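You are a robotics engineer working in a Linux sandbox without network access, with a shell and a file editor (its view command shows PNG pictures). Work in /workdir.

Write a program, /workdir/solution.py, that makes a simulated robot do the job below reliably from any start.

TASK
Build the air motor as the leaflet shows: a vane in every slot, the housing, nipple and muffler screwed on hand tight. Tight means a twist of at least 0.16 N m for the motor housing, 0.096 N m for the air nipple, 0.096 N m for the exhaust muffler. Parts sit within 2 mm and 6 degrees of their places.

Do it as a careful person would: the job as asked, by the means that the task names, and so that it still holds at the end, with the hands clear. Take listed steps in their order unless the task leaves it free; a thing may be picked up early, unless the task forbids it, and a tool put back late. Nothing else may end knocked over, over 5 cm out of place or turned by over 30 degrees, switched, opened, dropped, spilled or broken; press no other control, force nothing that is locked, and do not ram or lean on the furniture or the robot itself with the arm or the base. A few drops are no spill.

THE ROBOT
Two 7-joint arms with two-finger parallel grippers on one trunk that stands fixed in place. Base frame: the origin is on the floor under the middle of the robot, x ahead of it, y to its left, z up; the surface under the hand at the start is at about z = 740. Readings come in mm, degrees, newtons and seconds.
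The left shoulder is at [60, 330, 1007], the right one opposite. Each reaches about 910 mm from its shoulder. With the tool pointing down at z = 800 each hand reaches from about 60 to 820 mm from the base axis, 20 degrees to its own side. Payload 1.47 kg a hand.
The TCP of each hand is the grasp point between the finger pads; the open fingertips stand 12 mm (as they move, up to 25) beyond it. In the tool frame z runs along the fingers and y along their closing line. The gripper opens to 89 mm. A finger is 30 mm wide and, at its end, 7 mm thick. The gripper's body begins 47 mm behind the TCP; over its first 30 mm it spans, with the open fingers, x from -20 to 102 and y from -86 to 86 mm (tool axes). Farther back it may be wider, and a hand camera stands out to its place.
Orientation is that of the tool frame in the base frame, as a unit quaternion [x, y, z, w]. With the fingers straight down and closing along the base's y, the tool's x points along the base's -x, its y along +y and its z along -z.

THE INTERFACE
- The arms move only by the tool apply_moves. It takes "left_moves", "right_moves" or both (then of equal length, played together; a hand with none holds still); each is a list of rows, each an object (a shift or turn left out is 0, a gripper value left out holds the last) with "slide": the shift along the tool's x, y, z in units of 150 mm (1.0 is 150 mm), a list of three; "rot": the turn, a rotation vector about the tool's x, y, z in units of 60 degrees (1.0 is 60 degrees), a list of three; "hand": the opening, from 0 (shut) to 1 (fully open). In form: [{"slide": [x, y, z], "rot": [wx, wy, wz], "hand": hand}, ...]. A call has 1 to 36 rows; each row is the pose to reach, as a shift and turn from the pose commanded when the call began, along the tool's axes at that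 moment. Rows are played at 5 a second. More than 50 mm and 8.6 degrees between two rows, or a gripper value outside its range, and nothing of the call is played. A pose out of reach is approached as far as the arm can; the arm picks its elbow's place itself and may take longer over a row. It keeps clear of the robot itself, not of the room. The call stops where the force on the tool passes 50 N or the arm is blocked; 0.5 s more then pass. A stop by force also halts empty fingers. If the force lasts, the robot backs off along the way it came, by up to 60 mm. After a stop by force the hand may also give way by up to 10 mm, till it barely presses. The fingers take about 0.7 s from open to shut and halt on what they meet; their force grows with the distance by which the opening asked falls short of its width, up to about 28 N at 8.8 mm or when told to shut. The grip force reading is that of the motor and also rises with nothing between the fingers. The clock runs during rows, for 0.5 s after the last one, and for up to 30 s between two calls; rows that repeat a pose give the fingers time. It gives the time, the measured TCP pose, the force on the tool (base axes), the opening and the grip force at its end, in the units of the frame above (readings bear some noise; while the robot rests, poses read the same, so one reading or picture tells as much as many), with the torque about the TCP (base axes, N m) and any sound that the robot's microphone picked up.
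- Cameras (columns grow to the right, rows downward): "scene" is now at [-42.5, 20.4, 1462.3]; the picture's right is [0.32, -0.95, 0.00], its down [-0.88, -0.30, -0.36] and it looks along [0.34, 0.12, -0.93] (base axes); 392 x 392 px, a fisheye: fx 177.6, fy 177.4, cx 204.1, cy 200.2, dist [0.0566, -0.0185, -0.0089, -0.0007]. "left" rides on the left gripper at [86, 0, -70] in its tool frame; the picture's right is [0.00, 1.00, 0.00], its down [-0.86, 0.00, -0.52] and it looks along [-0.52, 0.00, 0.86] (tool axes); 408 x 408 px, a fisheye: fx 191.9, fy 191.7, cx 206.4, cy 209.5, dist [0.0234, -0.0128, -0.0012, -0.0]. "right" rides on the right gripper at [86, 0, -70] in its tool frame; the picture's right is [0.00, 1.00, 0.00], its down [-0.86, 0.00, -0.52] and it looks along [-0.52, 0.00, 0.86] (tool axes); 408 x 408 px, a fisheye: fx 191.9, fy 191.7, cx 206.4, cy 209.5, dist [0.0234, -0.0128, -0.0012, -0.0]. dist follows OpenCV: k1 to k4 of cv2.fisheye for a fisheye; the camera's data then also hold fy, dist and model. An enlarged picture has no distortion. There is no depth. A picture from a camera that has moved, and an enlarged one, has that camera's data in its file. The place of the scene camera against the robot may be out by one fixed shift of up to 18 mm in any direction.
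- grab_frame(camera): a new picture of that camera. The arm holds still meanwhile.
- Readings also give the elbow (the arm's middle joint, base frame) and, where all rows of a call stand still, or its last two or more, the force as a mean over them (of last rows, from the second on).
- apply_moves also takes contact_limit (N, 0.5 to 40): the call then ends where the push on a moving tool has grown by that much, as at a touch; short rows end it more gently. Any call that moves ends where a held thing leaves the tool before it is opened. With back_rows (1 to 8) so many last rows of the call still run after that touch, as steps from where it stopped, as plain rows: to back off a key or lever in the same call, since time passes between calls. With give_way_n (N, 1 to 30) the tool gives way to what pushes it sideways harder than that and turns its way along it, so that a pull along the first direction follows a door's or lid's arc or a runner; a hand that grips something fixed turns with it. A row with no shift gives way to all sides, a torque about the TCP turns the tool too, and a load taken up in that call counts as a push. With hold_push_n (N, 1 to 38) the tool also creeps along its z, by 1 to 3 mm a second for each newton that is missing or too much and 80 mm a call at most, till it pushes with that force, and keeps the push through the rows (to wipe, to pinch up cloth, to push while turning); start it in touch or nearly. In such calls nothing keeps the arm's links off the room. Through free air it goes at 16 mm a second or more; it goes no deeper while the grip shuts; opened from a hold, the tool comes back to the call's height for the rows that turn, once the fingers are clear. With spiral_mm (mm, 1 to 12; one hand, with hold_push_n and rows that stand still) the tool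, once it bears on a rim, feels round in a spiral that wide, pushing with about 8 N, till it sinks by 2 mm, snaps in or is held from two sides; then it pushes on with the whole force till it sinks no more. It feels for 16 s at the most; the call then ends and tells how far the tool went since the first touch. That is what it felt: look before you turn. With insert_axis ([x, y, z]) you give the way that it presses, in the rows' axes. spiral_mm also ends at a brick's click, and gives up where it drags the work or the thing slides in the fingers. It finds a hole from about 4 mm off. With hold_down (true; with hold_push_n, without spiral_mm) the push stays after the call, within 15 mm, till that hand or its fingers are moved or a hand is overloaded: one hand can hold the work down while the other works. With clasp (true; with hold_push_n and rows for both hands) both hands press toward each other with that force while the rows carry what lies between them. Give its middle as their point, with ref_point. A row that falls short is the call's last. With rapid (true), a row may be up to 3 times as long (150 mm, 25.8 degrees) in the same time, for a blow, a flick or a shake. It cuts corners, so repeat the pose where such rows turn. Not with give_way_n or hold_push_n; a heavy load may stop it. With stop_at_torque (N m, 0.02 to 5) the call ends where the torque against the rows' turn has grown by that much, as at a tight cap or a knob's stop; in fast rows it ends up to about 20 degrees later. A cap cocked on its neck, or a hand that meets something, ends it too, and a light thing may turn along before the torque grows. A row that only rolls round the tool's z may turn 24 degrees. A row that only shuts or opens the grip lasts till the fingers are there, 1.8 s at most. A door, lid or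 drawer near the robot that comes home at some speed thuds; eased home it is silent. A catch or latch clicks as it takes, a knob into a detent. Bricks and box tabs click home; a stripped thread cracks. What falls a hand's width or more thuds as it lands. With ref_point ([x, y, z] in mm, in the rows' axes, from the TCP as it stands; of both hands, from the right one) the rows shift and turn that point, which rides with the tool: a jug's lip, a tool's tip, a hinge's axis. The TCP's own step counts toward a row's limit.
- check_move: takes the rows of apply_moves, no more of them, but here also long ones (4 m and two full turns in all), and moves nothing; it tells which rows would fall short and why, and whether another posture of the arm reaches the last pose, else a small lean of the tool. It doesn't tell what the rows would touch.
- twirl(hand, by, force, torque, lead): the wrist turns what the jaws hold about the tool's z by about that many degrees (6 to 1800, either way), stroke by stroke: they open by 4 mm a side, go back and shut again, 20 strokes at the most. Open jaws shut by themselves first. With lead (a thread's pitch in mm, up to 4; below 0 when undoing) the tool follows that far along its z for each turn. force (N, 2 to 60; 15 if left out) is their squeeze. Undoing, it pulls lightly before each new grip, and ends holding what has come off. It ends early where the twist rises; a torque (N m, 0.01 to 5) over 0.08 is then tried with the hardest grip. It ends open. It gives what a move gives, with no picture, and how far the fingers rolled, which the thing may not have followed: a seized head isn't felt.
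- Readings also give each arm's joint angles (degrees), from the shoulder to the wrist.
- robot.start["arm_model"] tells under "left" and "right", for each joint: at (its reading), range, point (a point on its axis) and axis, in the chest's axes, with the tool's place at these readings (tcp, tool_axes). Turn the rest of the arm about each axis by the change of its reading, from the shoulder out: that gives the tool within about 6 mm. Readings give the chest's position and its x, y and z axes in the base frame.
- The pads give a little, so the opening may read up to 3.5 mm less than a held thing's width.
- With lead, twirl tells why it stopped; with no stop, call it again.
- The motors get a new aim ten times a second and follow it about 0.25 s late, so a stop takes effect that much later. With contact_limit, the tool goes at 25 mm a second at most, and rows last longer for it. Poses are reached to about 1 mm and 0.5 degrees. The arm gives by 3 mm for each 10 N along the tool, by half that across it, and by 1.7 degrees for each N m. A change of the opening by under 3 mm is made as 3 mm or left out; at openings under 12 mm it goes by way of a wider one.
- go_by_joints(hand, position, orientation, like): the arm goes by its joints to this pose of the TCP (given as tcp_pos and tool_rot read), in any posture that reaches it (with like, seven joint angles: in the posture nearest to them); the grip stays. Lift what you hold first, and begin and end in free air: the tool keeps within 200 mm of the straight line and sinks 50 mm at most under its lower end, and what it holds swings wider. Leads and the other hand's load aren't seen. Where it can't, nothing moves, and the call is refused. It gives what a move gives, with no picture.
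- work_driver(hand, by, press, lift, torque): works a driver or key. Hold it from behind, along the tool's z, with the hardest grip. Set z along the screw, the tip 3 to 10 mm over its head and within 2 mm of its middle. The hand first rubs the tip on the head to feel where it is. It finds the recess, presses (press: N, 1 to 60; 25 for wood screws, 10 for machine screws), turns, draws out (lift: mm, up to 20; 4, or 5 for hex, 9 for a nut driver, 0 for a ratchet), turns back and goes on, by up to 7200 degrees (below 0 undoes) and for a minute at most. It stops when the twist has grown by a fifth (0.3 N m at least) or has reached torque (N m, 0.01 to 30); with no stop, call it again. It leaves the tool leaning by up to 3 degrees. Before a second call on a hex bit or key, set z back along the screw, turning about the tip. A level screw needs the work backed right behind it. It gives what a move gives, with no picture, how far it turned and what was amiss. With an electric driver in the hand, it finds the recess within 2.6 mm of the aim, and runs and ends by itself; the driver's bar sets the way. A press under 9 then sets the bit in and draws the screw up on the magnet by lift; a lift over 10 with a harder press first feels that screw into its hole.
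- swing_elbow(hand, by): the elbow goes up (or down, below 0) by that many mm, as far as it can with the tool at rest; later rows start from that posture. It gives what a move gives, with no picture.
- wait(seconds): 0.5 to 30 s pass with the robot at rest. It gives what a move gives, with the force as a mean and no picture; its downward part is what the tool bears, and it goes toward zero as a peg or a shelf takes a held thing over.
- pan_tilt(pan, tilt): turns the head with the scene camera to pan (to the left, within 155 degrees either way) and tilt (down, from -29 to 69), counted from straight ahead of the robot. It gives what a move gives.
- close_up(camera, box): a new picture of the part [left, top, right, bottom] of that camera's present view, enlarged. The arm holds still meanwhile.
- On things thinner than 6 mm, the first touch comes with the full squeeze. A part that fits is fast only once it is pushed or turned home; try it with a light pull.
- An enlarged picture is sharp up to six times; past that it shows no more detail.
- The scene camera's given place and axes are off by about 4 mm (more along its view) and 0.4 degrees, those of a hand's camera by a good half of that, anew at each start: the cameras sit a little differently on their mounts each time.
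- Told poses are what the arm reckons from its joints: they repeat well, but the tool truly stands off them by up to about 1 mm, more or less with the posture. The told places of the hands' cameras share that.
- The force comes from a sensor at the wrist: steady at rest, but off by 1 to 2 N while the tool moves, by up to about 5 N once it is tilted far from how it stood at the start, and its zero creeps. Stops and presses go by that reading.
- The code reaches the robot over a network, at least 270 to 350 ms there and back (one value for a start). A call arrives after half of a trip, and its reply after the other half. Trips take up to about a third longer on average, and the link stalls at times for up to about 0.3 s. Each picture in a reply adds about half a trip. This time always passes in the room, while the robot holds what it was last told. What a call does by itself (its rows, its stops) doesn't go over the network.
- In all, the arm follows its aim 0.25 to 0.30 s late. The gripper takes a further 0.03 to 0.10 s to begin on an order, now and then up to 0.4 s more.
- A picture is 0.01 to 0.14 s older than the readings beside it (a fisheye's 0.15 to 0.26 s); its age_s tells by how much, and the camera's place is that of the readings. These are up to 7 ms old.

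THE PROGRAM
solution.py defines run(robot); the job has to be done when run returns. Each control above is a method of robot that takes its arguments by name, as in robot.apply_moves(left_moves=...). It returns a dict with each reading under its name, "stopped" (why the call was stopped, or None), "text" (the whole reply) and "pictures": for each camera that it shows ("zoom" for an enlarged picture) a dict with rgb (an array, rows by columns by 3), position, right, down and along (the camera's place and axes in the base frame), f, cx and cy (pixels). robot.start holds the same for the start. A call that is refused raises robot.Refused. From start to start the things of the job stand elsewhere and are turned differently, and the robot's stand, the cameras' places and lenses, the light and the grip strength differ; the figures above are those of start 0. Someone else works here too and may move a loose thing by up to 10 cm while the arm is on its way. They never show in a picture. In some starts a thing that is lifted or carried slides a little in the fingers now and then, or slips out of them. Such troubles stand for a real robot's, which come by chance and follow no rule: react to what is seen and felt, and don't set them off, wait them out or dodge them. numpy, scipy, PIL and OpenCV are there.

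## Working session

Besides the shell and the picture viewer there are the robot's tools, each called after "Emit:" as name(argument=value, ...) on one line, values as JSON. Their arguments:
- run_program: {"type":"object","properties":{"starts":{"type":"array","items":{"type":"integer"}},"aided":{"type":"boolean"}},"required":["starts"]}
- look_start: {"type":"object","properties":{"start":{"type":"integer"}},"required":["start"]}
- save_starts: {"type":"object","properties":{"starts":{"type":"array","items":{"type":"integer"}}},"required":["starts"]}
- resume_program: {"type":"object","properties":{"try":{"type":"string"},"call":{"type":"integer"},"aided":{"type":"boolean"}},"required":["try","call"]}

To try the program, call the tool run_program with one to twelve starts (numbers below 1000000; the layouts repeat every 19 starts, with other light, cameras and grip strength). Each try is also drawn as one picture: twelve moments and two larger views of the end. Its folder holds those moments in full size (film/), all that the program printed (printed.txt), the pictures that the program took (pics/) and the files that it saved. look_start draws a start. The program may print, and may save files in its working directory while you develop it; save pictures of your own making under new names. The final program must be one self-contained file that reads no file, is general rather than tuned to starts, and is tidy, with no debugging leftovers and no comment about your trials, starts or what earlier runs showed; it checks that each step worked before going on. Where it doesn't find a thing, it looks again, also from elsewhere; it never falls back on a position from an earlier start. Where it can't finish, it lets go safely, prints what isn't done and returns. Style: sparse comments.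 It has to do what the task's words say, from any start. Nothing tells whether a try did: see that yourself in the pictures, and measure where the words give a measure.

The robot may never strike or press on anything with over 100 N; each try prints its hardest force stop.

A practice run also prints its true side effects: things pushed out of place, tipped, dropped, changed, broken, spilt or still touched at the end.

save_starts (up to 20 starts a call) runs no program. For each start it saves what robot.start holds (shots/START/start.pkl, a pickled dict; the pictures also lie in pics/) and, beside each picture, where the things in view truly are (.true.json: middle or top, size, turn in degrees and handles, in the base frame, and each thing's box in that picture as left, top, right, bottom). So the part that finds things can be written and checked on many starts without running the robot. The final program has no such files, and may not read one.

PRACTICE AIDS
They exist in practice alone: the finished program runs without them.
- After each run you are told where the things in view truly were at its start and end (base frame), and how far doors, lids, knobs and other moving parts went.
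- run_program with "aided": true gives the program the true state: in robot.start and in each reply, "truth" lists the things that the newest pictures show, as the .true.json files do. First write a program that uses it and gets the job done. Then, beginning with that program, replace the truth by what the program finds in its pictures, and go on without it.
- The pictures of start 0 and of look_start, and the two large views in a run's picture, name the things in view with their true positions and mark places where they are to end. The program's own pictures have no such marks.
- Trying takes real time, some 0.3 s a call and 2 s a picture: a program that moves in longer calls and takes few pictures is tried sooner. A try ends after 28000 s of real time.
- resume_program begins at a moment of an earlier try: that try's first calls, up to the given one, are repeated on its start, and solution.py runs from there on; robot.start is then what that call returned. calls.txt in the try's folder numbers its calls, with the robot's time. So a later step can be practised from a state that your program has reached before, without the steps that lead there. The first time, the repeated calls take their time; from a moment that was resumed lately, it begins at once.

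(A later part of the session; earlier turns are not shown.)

```bash
cd /workdir && cat src/e_cell.py src/f_plan.py
```

```text
# ---------------------------------------------------------------- the bench and what is on it

SAFE_HEIGHT = 125.0
LOOSE_PARTS = (HOUSING, PLATE, LINER, ROTOR, MUFFLER, NIPPLE)


class Thing:
    """A shape at a pose; it moves along with its carrier, be that the manifold or a hand."""

    def __init__(self, shape, T, carrier=None):
        self.shape, self.put_off, self.vain_searches = shape, 0, 0
        self.put(T, carrier)
        self.source = carrier, self.local

    def put(self, T, carrier=None):
        self.carrier, self.local, self.lost = carrier, inv(carrier.frame) @ T if carrier else T, False

    def rests_on(self, base):
        return self is base or isinstance(self.carrier, Thing) and self.carrier.rests_on(base)

    @property
    def frame(self):
        return self.carrier.frame @ self.local if self.carrier else self.local

    @property
    def middle(self):
        return middle_of(self.shape, self.frame)


class Cell:
    """The arms, what they have seen on the bench, and the way between those things."""

    def __init__(self, robot):
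        self.link = Link(robot)
        self.arms = [Arm(self.link, side) for side in ('left', 'right')]
        self.bench, self.centre, self.things = 740.0, None, []

    def all(self, shape):
        return [thing for thing in self.things if thing.shape is shape]

    def the(self, shape):
        return self.all(shape)[0]

    def carried(self, carrier):
        return [thing for thing in self.things if thing.carrier is carrier]

    def others(self, *skip):
        return [(thing.shape, thing.frame) for thing in self.things if thing not in skip and not thing.lost]

    def clearance(self, tools, opening, others):
        """For each tool pose the hand's gap to the others and to the bench; farther back it needs more."""
        hand = hand_points(round(opening))
        allowance = np.interp(-hand[:, 2], (-5, 25, 110), (0, 3, 8))
        points = np.array([apply(tool, hand) for tool in tools])
        return (room(points, others) - allowance).min(1), (points[..., 2] - self.bench - allowance).min(1)

    def leaflets(self):
        return [(shape, T) for shape, T in self.others() if shape in (LEAFLET, LEAFLET_BACK)]

    def clear_of_stands(self, tools):
        return self.clearance(tools, FULL_OPENING, self.leaflets())[0].min() > 12

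    def travel(self, arm, goal, opening=None):
        """Goes up, across and down to a tool pose, with the other arm out of the way."""
        for other in self.arms:
            if other is not arm and norm(spot(other.tool) - spot(other.home)) > 20:
                self.transit(other, other.home)
        self.transit(arm, goal, opening)

    def transit(self, arm, goal, opening=None):
        ends = [apply(thing.local, [(0, 0, -5), (0, 0, thing.shape.height)]) for thing in self.carried(arm)]
        outline = np.vstack([hand_points(20), *ends])

        def raised(T):
            return shift(z=max(0, self.bench + SAFE_HEIGHT - apply(T, outline)[:, 2].min())) @ T

        start, end = raised(arm.aimed), raised(goal)
        for back in (0, 40, 90, 150, 220):
            way = [start, shift(-back) @ start, shift(-back) @ end, end]
            rows = arm.route(*way[1:3])
            free = self.clear_of_stands(rows)
            if free and all(arm.kinematics.slack(T) > 0 for T in rows[::3]):
                break
        rows = sum((arm.route(a, b) for a, b in zip(way, way[1:]) if not np.allclose(a, b)), [])
        rise = arm.route(arm.aimed, start, 25)
        if opening is not None and rise:
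            arm.go(rise)
            rise = []
        arm.go(rise + rows + arm.route(end, goal, 25) + [goal] * 2, opening)
        if not arm.is_at(goal):
            arm.withdraw()
            raise Trouble(f'the {arm.side} arm fell short of its aim')

    def see(self, arm, thing, radius=8.0, spread=None, guesses=(np.eye(4),)):
        """Looks at a thing where it should be, and corrects its pose; gives the picture, or None where it isn't there."""
        shape, T = thing.shape, thing.frame
        view = arm.look(thing.middle, math.hypot(shape.radius, shape.height / 3) + radius + 3)
        others = self.others(thing) + [arm.fingers()]
        T, score = locate(view, shape, [T @ S for S in guesses], radius, spread or leeway(T), others)
        note('see', view, thing, T, score, others)
        if score > sure(shape):
            thing.put(T, thing.carrier)
            return view
        return None

    def expect(self, arm, thing, *arguments):
        if not self.see(arm, thing, *arguments):
            thing.lost = True
            raise Trouble(f'the {thing.shape.name} is not where it was')

    def see_manifold(self, arm):
        self.expect(arm, self.the(MANIFOLD), 6, (6, 6, 2, 0.3, 0.3, 8), [turn(Z * a) for a in (0, -7, 7, -15, 15)])

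    def see_held(self, arm, part):
        """Measures how a part sits in the fingers; False where it isn't there. A vane held flat hardly shows."""
        shape, T, axes = part.shape, part.frame, arm.tool[:3, :3]
        view = arm.look(part.middle, math.hypot(shape.radius, shape.height / 2) + 10)
        others = [] if shape is VANE else [arm.fingers()]
        flat = shape is VANE and abs(part.local[1, 1]) > 0.7
        spread = (1.5, 0.02, 0.6, 0.02, 1.5, 0.02) if flat else (1.5, 1, 0.3, 0.7, 1.5, 1)
        T, score = best_fit(fit([view], shape, T, spread, others, reach, axes=axes) for reach in (1, 2.5))
        if not flat:
            slid = [arm.tool @ shift(z=z) @ turn(Y * a) @ part.local for z, a in product((0, 2.5), (-4, 0, 4))]
            other, better = best_fit(fit([view], shape, S, (1, 1, 1.5, 0.7, 4, 2), others, 2, axes=axes) for S in slid)
            note('slid', score, better)
            if better > score + 0.04:
                T, score = other, better
        note('held', view, part, T, score, others)
        if score > sure(shape) - 0.1:
            part.put(T, arm)
        return flat or score > sure(shape) - 0.1


# ---------------------------------------------------------------- looking for things

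class Survey(Cell):
    def on_bench(self, points):
        """Which points lie on the part of the bench where the motor's parts can be."""
        off = points - self.centre
        return (abs(off[..., 0]) < 262) & (abs(off[..., 1]) < 500)

    def stations(self):
        """Hands and poses from which the bench around the manifold can be seen."""
        x, y, _ = self.centre
        places = [(arm, -55, dy) for arm in self.arms[::-1] for dy in (320, 80)]
        places += [(arm, dx, dy) for arm in self.arms for dx, dy in ((-150, -20), (-150, 200), (-100, 400))]
        return [(arm, shift(x + dx, y + dy * arm.sign, self.bench + 245) @ aim(90 * arm.sign)) for arm, dx, dy in places]

    def viewpoints(self, point, offsets, height):
        """The handier arm and the poses in which its camera, at the given offsets, has a free sight of a point."""
        found = []
        for arm in sorted(self.arms, key=lambda arm: arm.stretch(pose(point) @ aim()) + 900 * len(self.carried(arm))):
            eyes = [np.r_[point[:2] + offset, self.bench + height] for offset in offsets]
            tools = [pose(eye) @ aim(90 * arm.sign) @ pose(-spot(arm.mount)) for eye in eyes
                     if room(np.linspace(point, eye, 40)[2:], self.others()).min() > 0]
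            found.append((arm, [T for T in tools if arm.kinematics.slack(T) > 6 and self.clear_of_stands([T])]))
        return max(found, key=lambda item: min(len(item[1]), 3))

    def overview(self, arm, station, radius=215):
        self.travel(arm, station, None if self.carried(arm) else FULL_OPENING)
        if not arm.calibrated:
            arm.calibrate()
        return arm.look(np.r_[spot(station)[:2] + (10, 0), self.bench], radius)

    def walk_round(self, shape, T):
        """Brings a camera to up to three places apart, each with a free sight of a shape's top."""
        top = np.r_[middle_of(shape, T)[:2], apply(T, shape.hull)[:, 2].max()]
        arm, tools = self.viewpoints(top, grid((60, 0, -60, -120), (-60, 0, 60)), 215)
        tools.sort(key=lambda tool: norm(spot(tool @ arm.mount) - top))
        visited = []
        for _ in tools[:3]:
            visited.append(max(tools, key=lambda tool: min([norm(spot(tool) - spot(S)) for S in visited] + [115])))
            self.travel(arm, visited[-1], None if self.carried(arm) else FULL_OPENING)
            yield arm

    def inspect(self, shape, poses, known, anyhow=False):
        """Pose and score of a shape near one of the poses, or lying anyhow there, from close pictures."""
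        middle, radius = middle_of(shape, poses[0]), 14 + shape.radius / 5
        views = [arm.look(middle, shape.radius + shape.height / 3 + 25) for arm in self.walk_round(shape, poses[0])]
        if len(views) < 2:
            return poses[0], 0.0
        found = [recognise(views, shape, poses, radius, known, 12)]
        for view in views if anyhow else ():
            found.append(recognise(views, shape, likely_poses(view, shape, middle, radius, self.bench, known), 4, known, 4))
        T, score = best_fit(found)
        note('inspect', views, Thing(shape, poses[0]), T, score, known)
        return levelled(T, self.bench), score

    def pick_out(self, arm, view, shape, known, wanted=None, count=3):
        """The pose of a shape that rests on the bench in an overview; None where it isn't seen."""
        def under(point):
            return [shift(*point[:2], self.bench) @ T for T in LOOKS[shape][3]]

        station, beside = arm.tool, known + [arm.fingers()]
        for pixel in patches(view, shape, self.bench, wanted or self.on_bench, beside, count):
            seed = footing(view, pixel, shape, self.bench, ())
            T, score = recognise([view], shape, under(seed), 6 + 0.7 * min(shape.radius, 90), beside)
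            if shape in LOOSE_PARTS and score > (0.1 if shape is NIPPLE else 0.25):
                close = arm.look(middle_of(shape, T), shape.radius + shape.height / 3 + 25)
                T, score = recognise([close], shape, under(middle_of(shape, T)), 22, beside)
                note('confirm', close, Thing(shape, T), T, score, beside)
                if sure(shape) - 0.05 < score < sure(shape) + 0.12:
                    T, score = self.inspect(shape, under(middle_of(shape, T)), known)
                    if score <= sure(shape):
                        self.travel(arm, station)
            if score > sure(shape):
                return T
        return None

    def find_manifold(self, known=()):
        def ahead(points):
            return (abs(points[..., 0] - 620) < 260) & (abs(points[..., 1]) < 330)

        left, right = self.arms
        for arm, x, y in ((left, 520, -30), (right, 520, 60), (left, 480, 150), (right, 480, -150)):
            view = self.overview(arm, shift(x, y, self.bench + 320) @ aim(90 * arm.sign), 300)
            T = self.pick_out(arm, view, MANIFOLD, list(known), ahead, 6)
            if T is not None:
                return T
        raise Trouble('the manifold is not to be seen')

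    def find_furniture(self, arm):
        """Enters the rack and the leaflet stand on an arm's side, and the parts that the rack holds."""
        rack, stand = (VANE_RACK, LEAFLET) if arm.sign > 0 else (BEARING_RACK, LEAFLET_BACK)
        beside = self.centre + Y * 240 * arm.sign
        for station in [T for other, T in self.stations() if other is arm]:
            view = self.overview(arm, station)
            score, T = find_stand(view, stand, beside + X * 50)
            if not self.all(stand) and score > 0.6:
                self.things.append(Thing(stand, T))
            T = self.pick_out(arm, view, rack, self.others(), lambda points: norm(points - beside, axis=-1) < 200)
            if T is not None and arm.calibrated:
                if not self.all(stand):
                    self.things.append(Thing(stand, pose(beside + X * 60)))
                self.things.append(Thing(rack, T))
                self.things += [Thing(shape, T @ place, self.the(rack)) for shape, place in RACK_PLACES[rack]]
                return
        raise Trouble(f'the {arm.side} rack is not to be seen')

    def survey(self):
        self.things = []
        for arm in self.arms:
            arm.withdraw()
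        self.things.append(Thing(MANIFOLD, self.find_manifold()))
        self.centre = spot(self.the(MANIFOLD).frame) * [1, 1, 0] + Z * self.bench
        for arm in self.arms:
            self.find_furniture(arm)
        for arm, station in self.stations():
            view = self.overview(arm, station)
            for shape in LOOSE_PARTS:
                if not self.all(shape):
                    if not arm.is_at(station):
                        self.travel(arm, station)
                    T = self.pick_out(arm, view, shape, self.others())
                    self.things += [] if T is None else [Thing(shape, T)]
            missing = [shape.name for shape in LOOSE_PARTS if not self.all(shape)]
            if not missing:
                return
        raise Trouble('not found: ' + ', '.join(missing))

    def candidates(self, arm, view, thing):
        """The likeliest poses of a lost part, from closer pictures of where it was and of patches of its colour."""
        shape, known = thing.shape, self.others(thing)
        alike = [(other, T) for other, T in known if other is shape] + self.leaflets()
        pixels = [pixel for masked in (known, alike)
                  for pixel in patches(view, shape, self.bench, self.on_bench, masked + [arm.fingers()], 3)]
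        seeds = sorted((footing(view, pixel, shape, self.bench, known) for pixel in pixels),
                       key=lambda seed: norm((seed - thing.middle)[:2]))
        below = np.r_[thing.middle[:2], self.bench]
        if view.shows(view.project(below), 30):
            seeds.insert(1, below)
        found, radius = [], 26 + shape.radius / 2
        for k, seed in enumerate(seeds):
            if all(norm((seed - other)[:2]) > 12 for other in seeds[:k]) and all(score < 0.75 for _, score in found):
                close = arm.look(seed + Z * LOOKS[shape][1], radius + shape.radius + shape.height / 3)
                found.append(recognise([close], shape, likely_poses(close, shape, seed, radius, self.bench, known), 4, known, 4))
                note('confirm', close, Thing(shape, pose(seed)), *found[-1], known)
        return [T for T, score in sorted(found, key=lambda item: -item[1])[:2] if score > sure(shape) - 0.12]

    def find_at(self, thing, base, place):
        """Looks for a lost part in or just above a place on the manifold or a rack."""
        shape, last = thing.shape, base.frame @ place
        leans = [np.eye(4)] + [S @ turn(X * 14) @ inv(S) for S in spins(360, 45)]
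        poses = [pose(spot(last) + Z * z) @ lean @ pose(R=last[:3, :3]) @ S
                 for z, lean, S in product((6, 30), leans, spins(60 * (shape.period == 60), 10))]
        T, score = self.inspect(shape, poses, self.others(thing, *self.carried(thing)), True)
        if score > sure(shape):
            thing.put(T, base if norm(spot(T) - spot(last)) < 2.5 and tilt(T) < 5 else None)
        return not thing.lost

    def find_again(self, thing):
        """Looks for a lost thing, first around where it was."""
        shape, known = thing.shape, self.others(thing, *self.carried(thing))
        if shape is MANIFOLD:
            return thing.put(self.find_manifold(self.others(*(other for other in self.things if other.rests_on(thing)))))
        base, place = (thing.carrier, thing.local) if thing.carrier else thing.source
        close = base and norm((spot(base.frame @ place) - thing.middle)[:2]) < 40
        if (close or base and thing.vain_searches) and self.find_at(thing, base, place):
            return
        near, tools = self.viewpoints(np.r_[thing.middle[:2], self.bench + 110], [(-20, 0), (-100, 0), (-160, 0)], 315)
        dismissed = []
        for arm, station in [(near, T) for T in tools[:2]] + self.stations():
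            view = self.overview(arm, station)
            note('overview', view, thing)
            for guess in self.candidates(arm, view, thing):
                if all(norm(middle_of(shape, guess) - other) > 8 for other in dismissed):
                    T, score = self.inspect(shape, [guess], known, True)
                    if score > sure(shape):
                        return thing.put(T)
                    dismissed.append(middle_of(shape, guess))
        thing.vain_searches += 1
        raise (Trouble if thing.vain_searches < 2 else Impasse)(f'the {shape.name} is not to be seen')


# ---------------------------------------------------------------- choosing a hand and a grasp

# A low grasp has so little to hold that the fingertips go down till they touch what the part lies on.
Grasp = namedtuple('Grasp', 'tool width opening cost low', defaults=(False,))
Plan = namedtuple('Plan', 'arm start grasp goal')

# Upright parts: the height of the fingertips on the part, its width there, and the opening to come down with.
HOLDS = {BEARING: (4, 26, 36), LINER: (16, 58, 70), ROTOR: (54, 9.9, 24), VANE: (27.5, 3, 14),
         PLATE: (7.5, 34, 46), HOUSING: (41, 64.7, 78), NIPPLE: (23, 12, 24), MUFFLER: (24, 14.5, 26)}
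# Round parts that have fallen over: where along them they can be gripped, and their width there.
SIDE_HOLDS = {BEARING: [(4, 26)], LINER: [(18, 58), (30, 58)], ROTOR: [(28, 40), (68, 9.9)], PLATE: [(3, 58)],
              HOUSING: [(42, 64.7), (16, 64.7)], NIPPLE: [(14.5, 19)], MUFFLER: [(14.5, 19)]}
FITTINGS = (NIPPLE, MUFFLER)
LEANS = {0: 0, 15: 8, -15: 8, 30: 20, -30: 20}
STEEP_LEANS = {30: 0, 37: 0, 45: 2, 53: 5, 60: 8}
CORNER = 11.5


def pinch(point, width, spin, pitch=0.0, along=0.0):
    """Tool pose that has a point between the pads, 5 mm behind their tips and at the given tool x."""
    return pose(point) @ aim(spin, pitch) @ shift(x=-along, z=5 - tip(width))


def lowered(tool, width, level):
    """A tool pose shifted along z till the lowest point of the fingers is at a level."""
    hand = hand_points(round(width))
    return shift(z=level - apply(tool, hand[hand[:, 2] > 0])[:, 2].min()) @ tool


def twins(shape, T):
    """The poses that a part could just as well be said to have."""
    if shape in (VANE, LINER, BEARING):
        return [S for S in (T, T @ shift(z=shape.height) @ turn(X * 180)) if tilt(S) < 125]
    return [T]


def stands(shape, T):
    return min(map(tilt, twins(shape, T))) < (35 if shape is ROTOR else 8)


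def lies_level(shape, T):
    return shape in FITTINGS and 84 < tilt(T) < 102


def upright_grasps(shape):
    level, width, opening = HOLDS[shape]
    spots = [(pitch, 0, cost) for pitch, cost in LEANS.items() if not pitch or shape is not BEARING]
    if shape is VANE:
        spots = [(pitch, along, cost + 12 * (along > 0)) for pitch, _, cost in spots for along in (-9, 9)]
    if shape is PLATE:
        spots = [(pitch, 9 * np.sign(pitch), cost) for pitch, _, cost in spots]
    for spin, (pitch, along, cost) in product(range(0, 360, 180 if shape is VANE else 15), spots):
        yield Grasp(pinch(Z * (level + 5), width, spin, pitch, along), width, opening, cost)


def end_grasps(shape, T):
    """Grasps of a lying round part by its two ends."""
    up = unit(T[2, :3] * [1, 1, 0])
    middle = pose(Z * shape.height / 2, np.c_[np.cross(Z, up), Z, up])
    for spin, along, (pitch, cost) in product((0, 180), (0, -9, 9), LEANS.items()) if abs(tilt(T) - 90) < 13 else ():
        yield Grasp(middle @ pinch((0, 0, 0), shape.height, spin, pitch, along), shape.height,
                    shape.height + 7, 20 + cost + abs(along))


def tumbled_grasps(shape, T):
    """Grasps across a round part that lies anyhow, at any lean and as deep as may be."""
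    for (level, width), lean, k, along, depth in product(SIDE_HOLDS[shape], range(-60, 61, 15), (-1, 1),
                                                         (0, -CORNER, CORNER), (3, 0, -2.5)):
        tool = pinch(Z * level, width, heading(T[2, :3]) + 90 + 90 * k, k * (tilt(T) - lean), along) @ shift(z=depth)
        yield Grasp(tool, width, width + 10, abs(lean) / 10 + abs(along) + 2 * (3 - depth) ** 2)
    yield from end_grasps(shape, T)


def fitting_grasps(shape, T):
    """Grasps of a lying fitting by its round top, leaning so that it can be stood up, by its hexagon and by its ends."""
    up, top = heading(T[2, :3]), 11.3 if shape is NIPPLE else 14.5
    grasps = list(end_grasps(shape, T))
    for (lean, cost), k in product(STEEP_LEANS.items(), (-1, 1)):
        level = 18.5 + 3.5 / math.cos(math.radians(lean)) + (21 - top) * math.tan(math.radians(lean))
        grasps.append(Grasp(pinch(Z * level, top, up + 90 + 90 * k, k * lean, -CORNER * k), top, 26, cost))
    for z, k in product((15, 23, 7, 29, 0), (-1, 1)):
        grasps.append(Grasp(pinch(Z * z, 19, up + 90 + 90 * k, k * 90), 19, 26, abs(z - 15) / 3 - 5))
    floor = apply(T, Z * 14.5)[2] - 8.55
    return [grasp._replace(tool=inv(T) @ lowered(T @ grasp.tool, grasp.width, floor + 1.3)) for grasp in grasps]


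def vane_grasps(T):
    """Grasps of a fallen vane with a corner of the leaning fingers: across it, which can stand it up, or by its ends."""
    k = int(abs(T[2, 1]) > abs(T[2, 0]))
    up, across = np.eye(3)[k] * np.sign(T[2, k]), (3, 10)[k]
    underside = pose(Z * VANE.height / 2 - up * (5, 1.5)[k], np.c_[Z, np.cross(up, Z), up])
    holds = [(x, 180, across, 0) for x in (13, 2, -10)] + [(0, 90, VANE.height, 30)]
    for (x, spin, width, cost), lean, side, gap in product(holds, (15, 30, 45, 60), (-1, 1), (10, 6)):
        tool = lowered(pinch(X * x, width, spin - 90 + 90 * side, side * lean, side * CORNER), width + gap, 1.3)
        yield Grasp(underside @ tool, width, max(13, width + gap), cost + abs(lean - 40) / 3 + 20 - 2 * gap, True)


def grasps_of(shape, T):
    """The grasps of a part to which the open fingers can come straight down."""
    if tilt(T) < 4:
        return upright_grasps(shape)
    if stands(shape, T) or shape is VANE and tilt(T) < 25:
        grasps = upright_grasps(shape)
    elif shape is VANE:
        grasps = vane_grasps(T)
    else:
        grasps = fitting_grasps(shape, T) if lies_level(shape, T) else tumbled_grasps(shape, T)
    way = np.array([0, 8, 16, 24, 32])[:, None, None] * T[2, :3]
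    return [grasp for grasp in grasps if shape.distance(apply(grasp.tool, hand_points(round(grasp.opening))) + way).min() > 1.8]


class Planner:
    """Rates tool poses for the things as they stand now."""

    def __init__(self, cell, *skip):
        self.cell, self.others, self.memory = cell, cell.others(*skip), {}

    def remember(self, rate, tool, detail):
        key = rate.__name__, (np.round(tool * [20, 20, 20, 2]) + 0.0).tobytes(), detail
        if key not in self.memory:
            self.memory[key] = rate(tool, detail)
        return self.memory[key]

    def tightness(self, tool, opening):
        if angle(tool[:3, 2], -Z) > 65:
            return math.inf
        gaps, floor = self.cell.clearance([shift(z=z) @ tool for z in (0, 7, 25, 55, 85)], opening, self.others)
        return 40 / gaps[1:].min() if min(gaps.min(), floor[0]) > 0.7 else math.inf

    def reaches(self, tool, arm):
        return all(arm.kinematics.slack(shift(z=z) @ tool) > 6 for z in (0, 55))

    def best(self, options, arms=None):
        """The cheapest of the options (cost, [(tool, opening), ...], result) that some arm can work through."""
        rated = []
        for cost, stops, result in options:
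            for tool, opening in stops:
                cost += self.remember(self.tightness, tool, opening) if cost < math.inf else 0
            if cost < math.inf:
                cost += abs(wrap(yaw_of(stops[0][0]) - yaw_of(stops[-1][0]))) / 90
                rated += [(cost + sum(arm.stretch(tool) for tool, _ in stops) / 80, arm, stops, result)
                          for arm in arms or self.cell.arms if arms or not self.cell.carried(arm)]
        for _, arm, stops, result in sorted(rated, key=lambda item: item[0]):
            if all(self.remember(self.reaches, tool, arm) for tool, _ in stops):
                return arm, result
        return None, None

    def carry(self, shape, T, goals):
        """A plan to take a shape from a pose to one of the goals (pose, cost), or None."""
        goals = [(goal, cost) for S, cost in goals for goal in twins(shape, S)]
        arm, choice = self.best(
            (grasp.cost + cost, [(start @ grasp.tool, grasp.opening), (goal @ grasp.tool, grasp.width + 7)], (start, grasp, goal))
            for start in twins(shape, T) for grasp in grasps_of(shape, start) for goal, cost in goals)
        return arm and Plan(arm, *choice)
```

```bash
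cd /workdir && cat src/g_hands.py src/h_job.py
```

```text
# ---------------------------------------------------------------- picking and placing

# Heights on the base: of the first look, of the rims that are met, of letting go (as planned and at most) and of the seat.
Way = namedtuple('Way', 'hover rims drops deep seat x swerve', defaults=(0, 0))
PROBES = [(0, 0), (0, 0), (0.7, 0), (-0.7, 0), (0, 0.7), (0, -0.7), (1.4, 0), (-1.4, 0), (2.1, 0), (-2.1, 0)]
# The leans at which a fallen part may be put down, the best first.
RIGHTINGS = (0, 30, 60, 75, 90, 180)
# The opening with which the fingertips bear on a part's top.
PRESSING = {BEARING: 16, LINER: 47, ROTOR: 0, VANE: 0, PLATE: 24}


class Handling(Survey):
    def approach(self, part, arm, tool, opening):
        """Goes to just above a tool pose at a part and has a last look; gives the corrected pose and the height over it."""
        shape, before = part.shape, part.frame
        rise = max(40, spot(lowered(tool, opening, apply(before, shape.hull)[:, 2].max() + 18))[2] - spot(tool)[2])
        self.travel(arm, shift(z=rise) @ tool, opening)
        self.expect(arm, part, 12, (3, 3, 0.3, 1, 1, 1) if part.carrier and shape is VANE else None)
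        k = 0 if tilt(before) < 20 else 2
        spin = wrap(heading(part.frame[:3, k]) - heading(before[:3, k])) * bool(k or shape.period)
        if norm(part.middle - middle_of(shape, before)) > 7 or abs(spin) > 12:
            raise Trouble(f'the {shape.name} has moved')
        return pose(part.middle) @ turn(Z * spin) @ pose(-middle_of(shape, before)) @ tool, rise

    def seize(self, part, arm, grasp):
        shape = part.shape
        tool, rise = self.approach(part, arm, part.frame @ grasp.tool, grasp.opening)
        part.lost = True
        if shape is BEARING and stands(shape, part.frame):
            tool, rise = self.feel_top(arm, part, tool), 27
            arm.move(shift(z=12) @ tool, grasp.opening, 4, rest=3)
        self.descend(arm, shift(z=1.5 * grasp.low) @ tool, rise - 15)
        if grasp.low and arm.touch(6):
            arm.move(shift(z=-1.8) @ arm.aimed, rest=1)
            note('touch', arm, tool)
        for opening in (grasp.width + 3, max(0, grasp.width - 4)) if grasp.low or shape is BEARING else (0,):
            arm.grip(opening)
        note('grip', arm, tool, arm.opening)
        if arm.empty or not grasp.width - 5 < arm.opening < grasp.width + 2:
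            raise Trouble(f'the fingers missed the {shape.name}')
        self.take(arm, part)

    def feel_top(self, arm, part, tool):
        """Corrects the height of a bearing and of its grasp by a touch, since it leaves the fingers little to hold."""
        level, width, _ = HOLDS[BEARING]
        top = shift(z=BEARING.height - level + tip(PRESSING[BEARING]) - tip(width)) @ tool
        arm.move(shift(z=20) @ top, PRESSING[BEARING], 10, rest=2)
        if not arm.move(shift(z=4) @ top, step=4, contact_limit=4) or not arm.touch(8, 3):
            raise Trouble('the bearing is not at the height at which it was seen')
        note('touch', arm, top)
        error = shift(z=spot(arm.tool)[2] - spot(top)[2])
        part.local = inv(part.frame @ inv(part.local)) @ error @ part.frame
        arm.lift(6, 3)
        return error @ tool

    def descend(self, arm, tool, height):
        """Comes straight down to a tool pose, feeling for anything in the way."""
        near, close = shift(z=height) @ tool, shift(z=5) @ tool
        arm.move(near, rest=1)
        arm.play(arm.route(near, close, 5) + arm.route(close, tool, 1.7) + [tool], contact_limit=4)
        note('down', arm, tool)
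        if spot(arm.tool)[2] - spot(tool)[2] > 3:
            raise Trouble('the fingers came down on something')
        arm.settle(tool, contact_limit=4)

    def take(self, arm, part):
        """Notes that the fingers hold a part; they have pushed it to their middle and squared it up."""
        local = inv(arm.tool) @ part.frame
        middle, axis = middle_of(part.shape, local), local[:3, 2]
        square = turn(np.degrees(np.cross(axis, unit(axis * ([1, 0, 1] if abs(axis[1]) < 0.7 else Y)))))
        part.put(arm.tool @ pose(middle * [1, 0, 1]) @ square @ pose(-middle) @ local, arm)

    def pick(self, part, plan):
        note('plan', part.shape.name, plan.arm.side, show(plan.start @ plan.grasp.tool), show(plan.goal @ plan.grasp.tool))
        part.put(plan.start, part.carrier)
        self.seize(part, plan.arm, plan.grasp)
        plan.arm.lift(20, 5)

    def check_held(self, arm, part):
        if arm.empty or not self.see_held(arm, part):
            part.lost = True
            raise Trouble(f'the {part.shape.name} is not in the fingers as it was')

    def lower(self, arm, part, path, heights):
        """Lowers the held part along path(z), slowly at the given heights; gives the height reached."""
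        floor = spot(path(0))[2]
        z, rows = spot(part.frame)[2] - floor, []
        while z > heights[-1]:
            z = max(heights[-1], z - np.clip(min(z - h for h in heights if z > h - 3) / 2, 1.1, 5))
            rows.append(path(z) @ inv(part.local))
        arm.play(rows + rows[-1:], contact_limit=5)
        note('lower', arm, rows[-1], spot(part.frame)[2] - floor)
        return spot(part.frame)[2] - floor

    def release(self, arm, part, T, carrier=None):
        arm.grip(max(arm.opening + 8, 13))
        part.put(T, carrier)
        arm.lift(45, 8, rest=2)

    def see_base(self, arm, base):
        self.see_manifold(arm)
        if base.shape is ROTOR:
            base.local = shift(z=ROTOR_SEAT) @ turn(Z * heading(base.local[:3, 0]))
            self.expect(arm, base, 2, (1, 1, 0.05, 0.1, 0.1, 8), [turn(Z * a) for a in range(-24, 25, 6)])

    def align(self, arm, part, base, place, looks):
        """Brings the held part to a place on the base, going by what the camera sees of both."""
        for _ in range(looks):
            self.see_base(arm, base)
            goal = base.frame @ place @ inv(part.local)
            error = norm(spot(inv(base.frame @ place) @ part.frame)[:2])
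            note('align', arm, goal, error)
            if error < 1.2 and norm(turn_of(inv(arm.tool) @ goal)) < 1.5:
                return
            arm.move(goal, rest=1)

    def insert(self, arm, part, way, base, place):
        """Lowers the held part into its place and lets go; where it meets a rim, tries a little to the side."""
        drop, entry = place[2, 3], way.rims[0] + 5
        swerve = way.swerve * (unit(spot(place) * [1, 1, 0]) if way.x else X)

        def at(z, probe=(0, 0)):
            aside = apply(turn(Z * yaw_of(place @ inv(part.local))), (*probe, 0))
            return pose(aside + Z * (z - drop) + swerve * np.clip((z - 37) / 5, 0, 1)) @ place

        self.travel(arm, base.frame @ at(way.hover) @ inv(part.local))
        self.check_held(arm, part)
        self.align(arm, part, base, at(way.hover), 1)
        for k, probe in enumerate(PROBES):
            above = base.frame @ at(entry + 6 * (k == 1), probe) @ inv(part.local)
            arm.go(arm.route(arm.aimed, above, 8) + [above] * 2)
            if k == 1 or part.shape is not VANE:
                self.check_held(arm, part)
            self.align(arm, part, base, at(entry, probe), 3)
            path, heights = lambda z: base.frame @ at(z, probe), (*way.rims, drop - 2)
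            height = self.lower(arm, part, path, heights)
            for _ in way.rims if part.shape not in (VANE, BEARING) else ():
                before = height
                if height > way.deep and not arm.empty:
                    arm.wiggle()
                    height = self.lower(arm, part, path, heights)
                if height > before - 2:
                    break
            if height < way.deep + 0.6 * min(k, 2) or arm.empty:
                return self.release(arm, part, base.frame @ at(way.seat), base)
        self.put_away(arm, part)
        raise Trouble(f'the {part.shape.name} does not go in')

    def free_places(self, part, lean):
        """Poses on a clear patch of the bench, the handiest first, with the part turned up to at most a lean."""
        shape, T = part.shape, part.frame
        T = turn(Y * min(0, lean - tilt(T))) @ turn(Z * -heading(T[:3, 2])) @ T
        rest = shift(*-middle_of(shape, T)[:2], self.bench - apply(T, shape.hull)[:, 2].min()) @ T
        places = self.centre * [1, 1, 0] + grid(np.arange(-190, -60, 30), np.arange(-240, 241, 30), [0])
        rooms = room(places[:, None] + disc(shape.radius + 20, 10) + Z * (self.bench + 5), self.others(part))
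        costs = norm(places - self.centre * [1, 1, 0] + X * 140, axis=1) / 20 - rooms.min(1)
        return [pose(places[k]) @ S @ rest for k in np.argsort(costs)[:12:3] if rooms[k].min() > 5 for S in spins(360, 30)]

    def set_down(self, arm, part, T):
        self.travel(arm, shift(z=35) @ T @ inv(part.local))
        if arm.empty:
            raise Trouble(f'the {part.shape.name} is not in the fingers')
        seen = self.see_held(arm, part)
        arm.move(shift(z=30) @ T @ inv(part.local))
        if self.lower(arm, part, lambda z: shift(z=z) @ T, (0, -4) if seen else (20, 10, 0, -8)) > (5 if seen else 25):
            raise Trouble(f'something is in the way of the {part.shape.name}')
        self.release(arm, part, T)

    def in_hand(self, part, goals):
        """The best of the goals (pose, cost) to which the hand that holds a part can bring it, or None."""
        arm = part.carrier
        options = ((cost, [(shift(z=3) @ T @ inv(part.local), arm.opening + 8)], k) for k, (T, cost) in enumerate(goals))
        return Planner(self, part).best(options, [arm])[1]

    def put_away(self, arm, part):
        """Sets a held part down on the bench, as upright as may be, to be looked for afresh."""
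        for lean in RIGHTINGS:
            goals = [(T, k / 6) for k, T in enumerate(self.free_places(part, lean))]
            k = self.in_hand(part, goals)
            if k is not None:
                self.set_down(arm, part, goals[k][0])
                part.lost = True
                return
        raise Trouble(f'there is no room to put the {part.shape.name} down')

    def relay(self, part, planner, goals):
        """A plan that brings a part to a place on the bench where it can be taken better, or None."""
        shape, start = part.shape, part.frame
        level = lies_level(shape, start)
        for T in self.free_places(part, 180 * level) if level or stands(shape, start) else ():
            plan = planner.carry(shape, start, [(T, 0)])
            if plan and planner.carry(shape, T, goals):
                return plan
        for lean in (180,) if level else RIGHTINGS:
            places = [T for T in self.free_places(part, lean) if tilt(T) < tilt(start) - 5 or norm(spot(T) - spot(start)) > 50]
            plan = planner.carry(shape, start, [(T, k / 6) for k, T in enumerate(places)])
            if plan:
                return plan
        return None

    def drag_plan(self, part):
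        """The hand, its pose with the fingertips on top of a part, and the shift that draws the part into the open."""
        planner, hull = Planner(self, part), apply(part.frame, part.shape.hull)
        top = hull[hull[:, 2] > hull[:, 2].max() - 1.5].mean(0)
        steps = [S[:3, 0] * 35 for S in spins(360, 30)]
        gaps = np.array([[room(hull + step * t, planner.others).min() for t in (0, 0.15, 0.5, 1)] for step in steps])
        ways = [k for k in np.argsort(-gaps[:, -1]) if gaps[k].min() > gaps[k, 0] - 1][:4]
        options = []
        for S, lean, spin in product(spins(360, 45), (0, 20, 35), range(0, 360, 90)):
            tool = S @ turn(Y * lean) @ aim(spin)
            hand = apply(tool, hand_points(0))
            tool = pose(top - hand[hand[:, 2] < hand[:, 2].min() + 0.3].mean(0)) @ tool
            options += [(lean / 10 - gaps[k, -1], [(pose(steps[k] * t + Z) @ tool, 0) for t in (0, 0.5, 1)], (tool, steps[k]))
                        for k in ways]
        arm, choice = planner.best(options)
        if not arm:
            part.lost = True
            raise Trouble(f'no hand can get at the {part.shape.name}')
        return arm, *choice

    def drag(self, part):
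        """Draws a part out of a spot that is too tight for the fingers."""
        arm, tool, step = self.drag_plan(part)
        tool, _ = self.approach(part, arm, tool, 0)
        part.lost = True
        self.descend(arm, shift(z=4) @ tool, 20)
        if arm.touch(8, 3):
            arm.move(shift(z=-1.2) @ arm.aimed)
            arm.move(pose(step) @ arm.aimed, step=3, contact_limit=15)
            part.local = pose(step) @ part.local
        note('drag', step, arm.read('ft_force'))
        arm.lift(45, 8, rest=2)

    def fetch(self, part, goals):
        """Takes a part so that the hand can bring it to one of the goals, by way of the bench if need be."""
        shape = part.shape
        for _ in range(6):
            planner, ready = Planner(self, part), stands(shape, part.frame) or lies_level(shape, part.frame)
            plan = ready and planner.carry(shape, part.frame, goals)
            if plan:
                return self.pick(part, plan)
            plan = self.relay(part, planner, goals)
            if plan:
                self.pick(part, plan)
                self.set_down(plan.arm, part, plan.goal)
            elif part.carrier:
                break
            else:
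                self.drag(part)
            if not (plan and ready):
                part.lost = True
                self.find_again(part)
        part.lost = True
        raise Trouble(f'no hand can bring the {shape.name} to its place')


# ---------------------------------------------------------------- the job

LOWER_BEARING = Way(82, (34,), (31,), 33.2, 26)
LINER_WAY = Way(82, (PIN_TOP,), (34,), 38, 34)
ROTOR_WAY = Way(82, (62.4, 34), (ROTOR_SEAT,), 29.5, ROTOR_SEAT, swerve=-1.5)
VANE_WAY = Way(70, (43.2,), (17.1, 22.1, 25.6, 30.6), 36, 7.6, 14.2, 0.5)
PLATE_WAY = Way(125, (106, PIN_TOP), (70,), 72.5, 70)
UPPER_BEARING = Way(125, (106, 84.2), (81.2,), 84.5, 76)
HOUSING_WAY = Way(125, (76, 45, 34), (27.3,), 29.8, 27.3)
NIPPLE_WAY = Way(50, (DECK,), (17.7,), 19.9, 17.7, PORT_X)
MUFFLER_WAY = Way(50, (DECK,), (17.7,), 19.9, 17.7, -PORT_X)

# The part's place and final height, the fingertips' height, the width gripped, the longest stroke and the twist to reach.
Thread = namedtuple('Thread', 'x seat level width opening strokes twist')
THREADS = {HOUSING: Thread(0, 22.6, 64, 64.7, 75, (92, 70, 50, 30), 0.26),
           NIPPLE: Thread(PORT_X, 13.8, 26, 17, 25, (54, 48), 0.16),
           MUFFLER: Thread(-PORT_X, 13.8, 26, 17, 25, (54, 48), 0.16)}
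SPARE_TURN = 10
TRIES = 12


class Job(Handling):
    def __init__(self, robot):
        super().__init__(robot)
        self.mounted = []

    def places(self, part, way):
        """The base that takes a part, and the poses (with their costs) in which it may be let go there."""
        if part.shape is VANE:
            rotor = self.the(ROTOR)
            free = [S for S in spins(360, 60) if all(angle(S[:3, 0], spot(vane.local) * [1, 1, 0]) > 30
                                                     for vane in self.carried(rotor))]
            return rotor, [(S @ shift(way.x, 0, z) @ F, (z - way.drops[0]) / 2)
                           for S, z, F in product(free, way.drops, spins(360, 180))]
        keyed = part.shape.period == 360
        return self.the(MANIFOLD), [(shift(way.x, 0, way.drops[0]) @ S, 0) for S in spins(0 if keyed else 360, 15)]

    def nearest_arm(self, part):
        return min(self.arms, key=lambda arm: norm(spot(arm.tool) - part.middle))

    def height_of(self, part):
        """How far above its seat a mounted part is seen; infinite where it is not seen from any side."""
        shape, seat = part.shape, part.local
        play = 1.5 if shape is VANE else 0.3
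        turns = spins(60, 7.5) if shape.period == 60 else [np.eye(4)]
        guesses = [shift(z=z) @ S for z in ((0, 2, 7, 13, 20) if shape is VANE else (0, 2, 4.5, 7)) for S in turns]
        for arm in chain([self.nearest_arm(part)], self.walk_round(shape, part.frame)):
            self.see_base(arm, part.carrier)
            view = self.see(arm, part, 1, (play, play, 2, 1.5, 1.5, 5), guesses)
            seen = view and (shape is not VANE or view.share('umber', apply(part.frame, grid(range(-3, 4), [0], [35.6]))) > 0.5)
            height, spin = part.local[2, 3], heading(part.local[:3, 0])
            part.local = pose(spot(seat)) @ turn(Z * spin) if shape.period == 60 else seat
            note('SEAT', shape.name, height if seen else None, seat[2, 3])
            if seen:
                return height - seat[2, 3]
        return math.inf

    def press(self, part):
        """Pushes a part down with the fingertips, rubbing it about where it sticks; True where it is felt to be down."""
        gap, planner, near = PRESSING[part.shape], Planner(self, part), self.nearest_arm(part)
        tools = [pinch(Z * (part.shape.height + 5), gap, spin) for spin in range(0, 360, 15)]
        options = [(abs(wrap(yaw_of(part.frame @ T) - yaw_of(near.tool))) / 30, [(shift(z=2) @ part.frame @ T, gap)], T)
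                   for T in tools]
        arm, tool = planner.best(options, [near])
        if not arm:
            arm, tool = planner.best(options)
        if not arm:
            return True
        self.travel(arm, shift(z=45) @ part.frame @ tool, gap)
        self.see_base(arm, part.carrier)
        tool = part.frame @ tool
        arm.move(shift(z=35) @ tool, rest=1)
        arm.play([shift(z=z) @ tool for z in (30, 25, 20, 16, 12, 9, *np.arange(7, -5, -1.0))], contact_limit=4)
        note('down', arm, tool)
        for radius, force in ((1.2, 5), (1.8, 10), (1.8, 20)) if part.shape is not VANE else ():
            if 2 < spot(arm.tool)[2] - spot(tool)[2] < 12:
                arm.rub(radius, force)
                note('down', arm, tool)
        down = spot(arm.tool)[2] - spot(tool)[2] < 2.5
        arm.lift(45, 8, rest=2)
        return down

    def seat(self, part):
        """Makes sure that a part is on its seat. A cocked bearing looks much like a seated one, so it is always pressed."""
        limit = 4 if part.shape is VANE else 2.7
        height = limit if part.shape is BEARING else self.height_of(part)
        if limit - 1.2 < height < math.inf and part.shape in PRESSING:
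            height = self.height_of(part) if self.press(part) else math.inf
        if height > limit:
            part.lost = True
            raise Trouble(f'the {part.shape.name} is not on its seat')

    def mount(self, part, way):
        base, places = self.places(part, way)
        if part.carrier is not base:
            goals = [(base.frame @ place, cost) for place, cost in places]
            if part.carrier not in self.arms:
                self.fetch(part, goals)
            k = self.in_hand(part, goals)
            if k is None:
                self.put_away(part.carrier, part)
                raise Trouble(f'the hand cannot bring the {part.shape.name} to its place')
            arm, place = part.carrier, places[k][0]
            try:
                self.insert(arm, part, way, base, place)
            except Trouble:
                if part.carrier is arm and arm.empty and norm(spot(inv(base.frame @ place) @ part.frame)[:2]) < 3:
                    part.put(base.frame @ shift(z=way.seat - place[2, 3]) @ place, base)
                raise
        self.seat(part)
        self.mounted.append(part)

    def mount_vane(self):
        """Goes on with the vane at hand, else takes one that has fallen or the next in the rack."""
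        waiting = [vane for vane in self.all(VANE) if vane not in self.mounted]
        vane = min(waiting, key=lambda vane: (vane.carrier not in (*self.arms, self.the(ROTOR)), vane.put_off // 2,
                                              vane.carrier is not None, -vane.middle[1]))
        try:
            self.mount(vane, VANE_WAY)
        except Trouble:
            vane.put_off += vane.carrier is None
            raise

    def stroke_plan(self, planner, manifold, thread):
        """The hand, first tool pose on the manifold and length of the strokes that screw a part down."""
        def tool(spin):
            return pinch((thread.x, 0, thread.level + 5), thread.width, spin)

        for stroke in thread.strokes:
            steps = np.linspace(0, stroke + SPARE_TURN, 2 + stroke // 15)
            arm, spin = planner.best((0, [(manifold @ tool(spin - step), thread.opening) for step in steps], spin)
                                     for spin in range(0, 360, 6))
            if arm:
                return arm, tool(spin), stroke
        return None

    def screw(self, part):
        manifold, thread = self.the(MANIFOLD), THREADS[part.shape]
        plan = self.stroke_plan(Planner(self, part), manifold.frame, thread)
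        if not plan:
            raise Trouble(f'no hand can turn the {part.shape.name}')
        arm, first, stroke = plan
        note('strokes', arm.side, yaw_of(manifold.frame @ first), stroke)
        self.travel(arm, manifold.frame @ shift(z=50) @ first, thread.opening)
        self.see_manifold(arm)
        first = manifold.frame @ first
        self.descend(arm, first, 40)
        for _ in range(1600 // stroke):
            zero = arm.read('ft_torque')[2]
            if not thread.width - 4 < arm.grip(thread.width - 4.6) < thread.width + 4:
                raise Trouble(f'the fingers missed the {part.shape.name}')
            rolls = [*np.linspace(6, stroke, 2 + stroke // 22), stroke]
            free = arm.nudge([turn(Z * a) for a in rolls], stop_at_torque=0.08)
            note('stroke', arm.opening, arm.read('ft_torque')[2] - zero, arm.read('ft_force'), free)
            tight = not free and self.tighten(arm, yaw_of(first) - stroke - SPARE_TURN, zero + thread.twist)
            arm.grip(thread.opening)
            if tight:
                break
            if free:
                arm.nudge([turn(Z * -a) for a in rolls])
            arm.settle(first)
        else:
            raise Trouble(f'the {part.shape.name} does not get tight')
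        arm.lift(50, 8, rest=2)
        part.local = shift(z=thread.seat - part.local[2, 3]) @ part.local
        if self.height_of(part) > 2:
            raise Trouble(f'the {part.shape.name} is not screwed home')

    def tighten(self, arm, last_yaw, twist):
        """Turns on in small steps with the hardest grip; True once the twist is there."""
        arm.grip(0)
        while wrap(yaw_of(arm.tool) - last_yaw) > 1.5:
            arm.nudge([turn(Z * 2.5)] * 3)
            note('tighten', arm.opening, arm.read('ft_torque')[2], twist)
            if arm.read('ft_torque')[2] > twist:
                return True
        return False

    def place_manifold(self):
        """Slides the manifold a little where it is too far off for the hands, or too near a leaflet."""
        manifold = self.the(MANIFOLD)
        start, planner = manifold.frame, Planner(self, *self.things)

        def workable(T):
            return room(apply(T, [Z * 75]), self.leaflets(), 99)[0] > 72 and all(
                any(all(planner.reaches(T @ pinch((x, 0, 31), 17, spin + a), arm) for a in (-32, 0, 32)) for arm in self.arms)
                for x, spin in ((PORT_X, 180), (-PORT_X, 0)))

        if workable(start):
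            return
        loose = self.others(*(thing for thing in self.things if thing.rests_on(manifold)))
        outline = grid(np.linspace(-82, 82, 21), np.linspace(-33, 33, 9), [5])
        for step in sorted(disc(130, 7), key=lambda step: (norm(spot(start) + step - self.centre) > 45, norm(step * [1, 4, 0]))):
            goal = pose(step) @ start
            way = np.array([apply(pose(step * t) @ start, outline) for t in (0.5, 1)])
            if room(way, loose).min() < 4 or not workable(shift(5) @ goal):
                continue
            grasps = [Grasp(pinch((x, 0, 13), 66, spin, pitch), 66, 80, cost + abs(x) / 30)
                      for x, spin, (pitch, cost) in product((-60, -30, 60), (0, 180), LEANS.items())]
            arm, grasp = Planner(self).best((grasp.cost, [(start @ grasp.tool, 80)], grasp) for grasp in grasps)
            if arm:
                self.seize(manifold, arm, grasp)
                arm.move(pose((spot(goal) - spot(manifold.frame)) * [1, 1, 0]) @ arm.aimed, step=4, rest=1, contact_limit=15)
                self.release(arm, manifold, manifold.frame)
                return self.see_manifold(arm)
        raise Trouble('the manifold is out of reach')

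    def recover(self):
        """Finds out what each hand still holds, and puts down what has shifted in it beyond telling."""
        for arm in self.arms:
            for part in self.carried(arm):
                arm.grip(arm.asked)
                if arm.empty or part.shape is MANIFOLD:
                    part.put(part.frame)
                    part.lost = True
                elif part.lost:
                    self.put_away(arm, part)
            if not self.carried(arm) and arm.opening < 80:
                arm.grip(max(arm.opening + 8, 13))

    def persist(self, step, *arguments):
        """Does a step, clearing up and trying again where it goes wrong."""
        for tries in range(TRIES):
            try:
                if tries:
                    self.recover()
                if step != self.survey:
                    for thing in self.things:
                        if thing.lost:
                            self.find_again(thing)
                    self.place_manifold()
                return step(*arguments)
            except Trouble as trouble:
                note('TROUBLE', trouble)
                if tries == TRIES - 1 or isinstance(trouble, Impasse):
                    raise

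    def steps(self):
        yield 'finding the parts', self.survey
        bearings = self.all(BEARING)
        yield 'first bearing', self.mount, bearings[0], LOWER_BEARING
        yield 'liner', self.mount, self.the(LINER), LINER_WAY
        yield 'rotor', self.mount, self.the(ROTOR), ROTOR_WAY
        for k in range(6):
            yield f'vane {k + 1}', self.mount_vane
        yield 'end plate', self.mount, self.the(PLATE), PLATE_WAY
        yield 'second bearing', self.mount, bearings[1], UPPER_BEARING
        for shape, way in ((HOUSING, HOUSING_WAY), (NIPPLE, NIPPLE_WAY), (MUFFLER, MUFFLER_WAY)):
            yield f'putting on the {shape.name}', self.mount, self.the(shape), way
            yield f'screwing down the {shape.name}', self.screw, self.the(shape)

    def clear_hands(self):
        with suppress(Trouble):
            self.recover()
        for arm in self.arms:
            with suppress(Trouble):
                for part in self.carried(arm):
                    self.put_away(arm, part)
            with suppress(Trouble):
                self.transit(arm, arm.home)

    def build(self):
        for k, (name, *step) in enumerate(self.steps()):
            if k < DEV.get('done', 0): continue  # dev
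            note('STEP', k, name)
            try:
                self.persist(*step)
            except Trouble as trouble:
                print(f'Not done: {name} and all after it ({trouble}).')
                break
        else:
            print('The air motor is built.')
        self.clear_hands()
```

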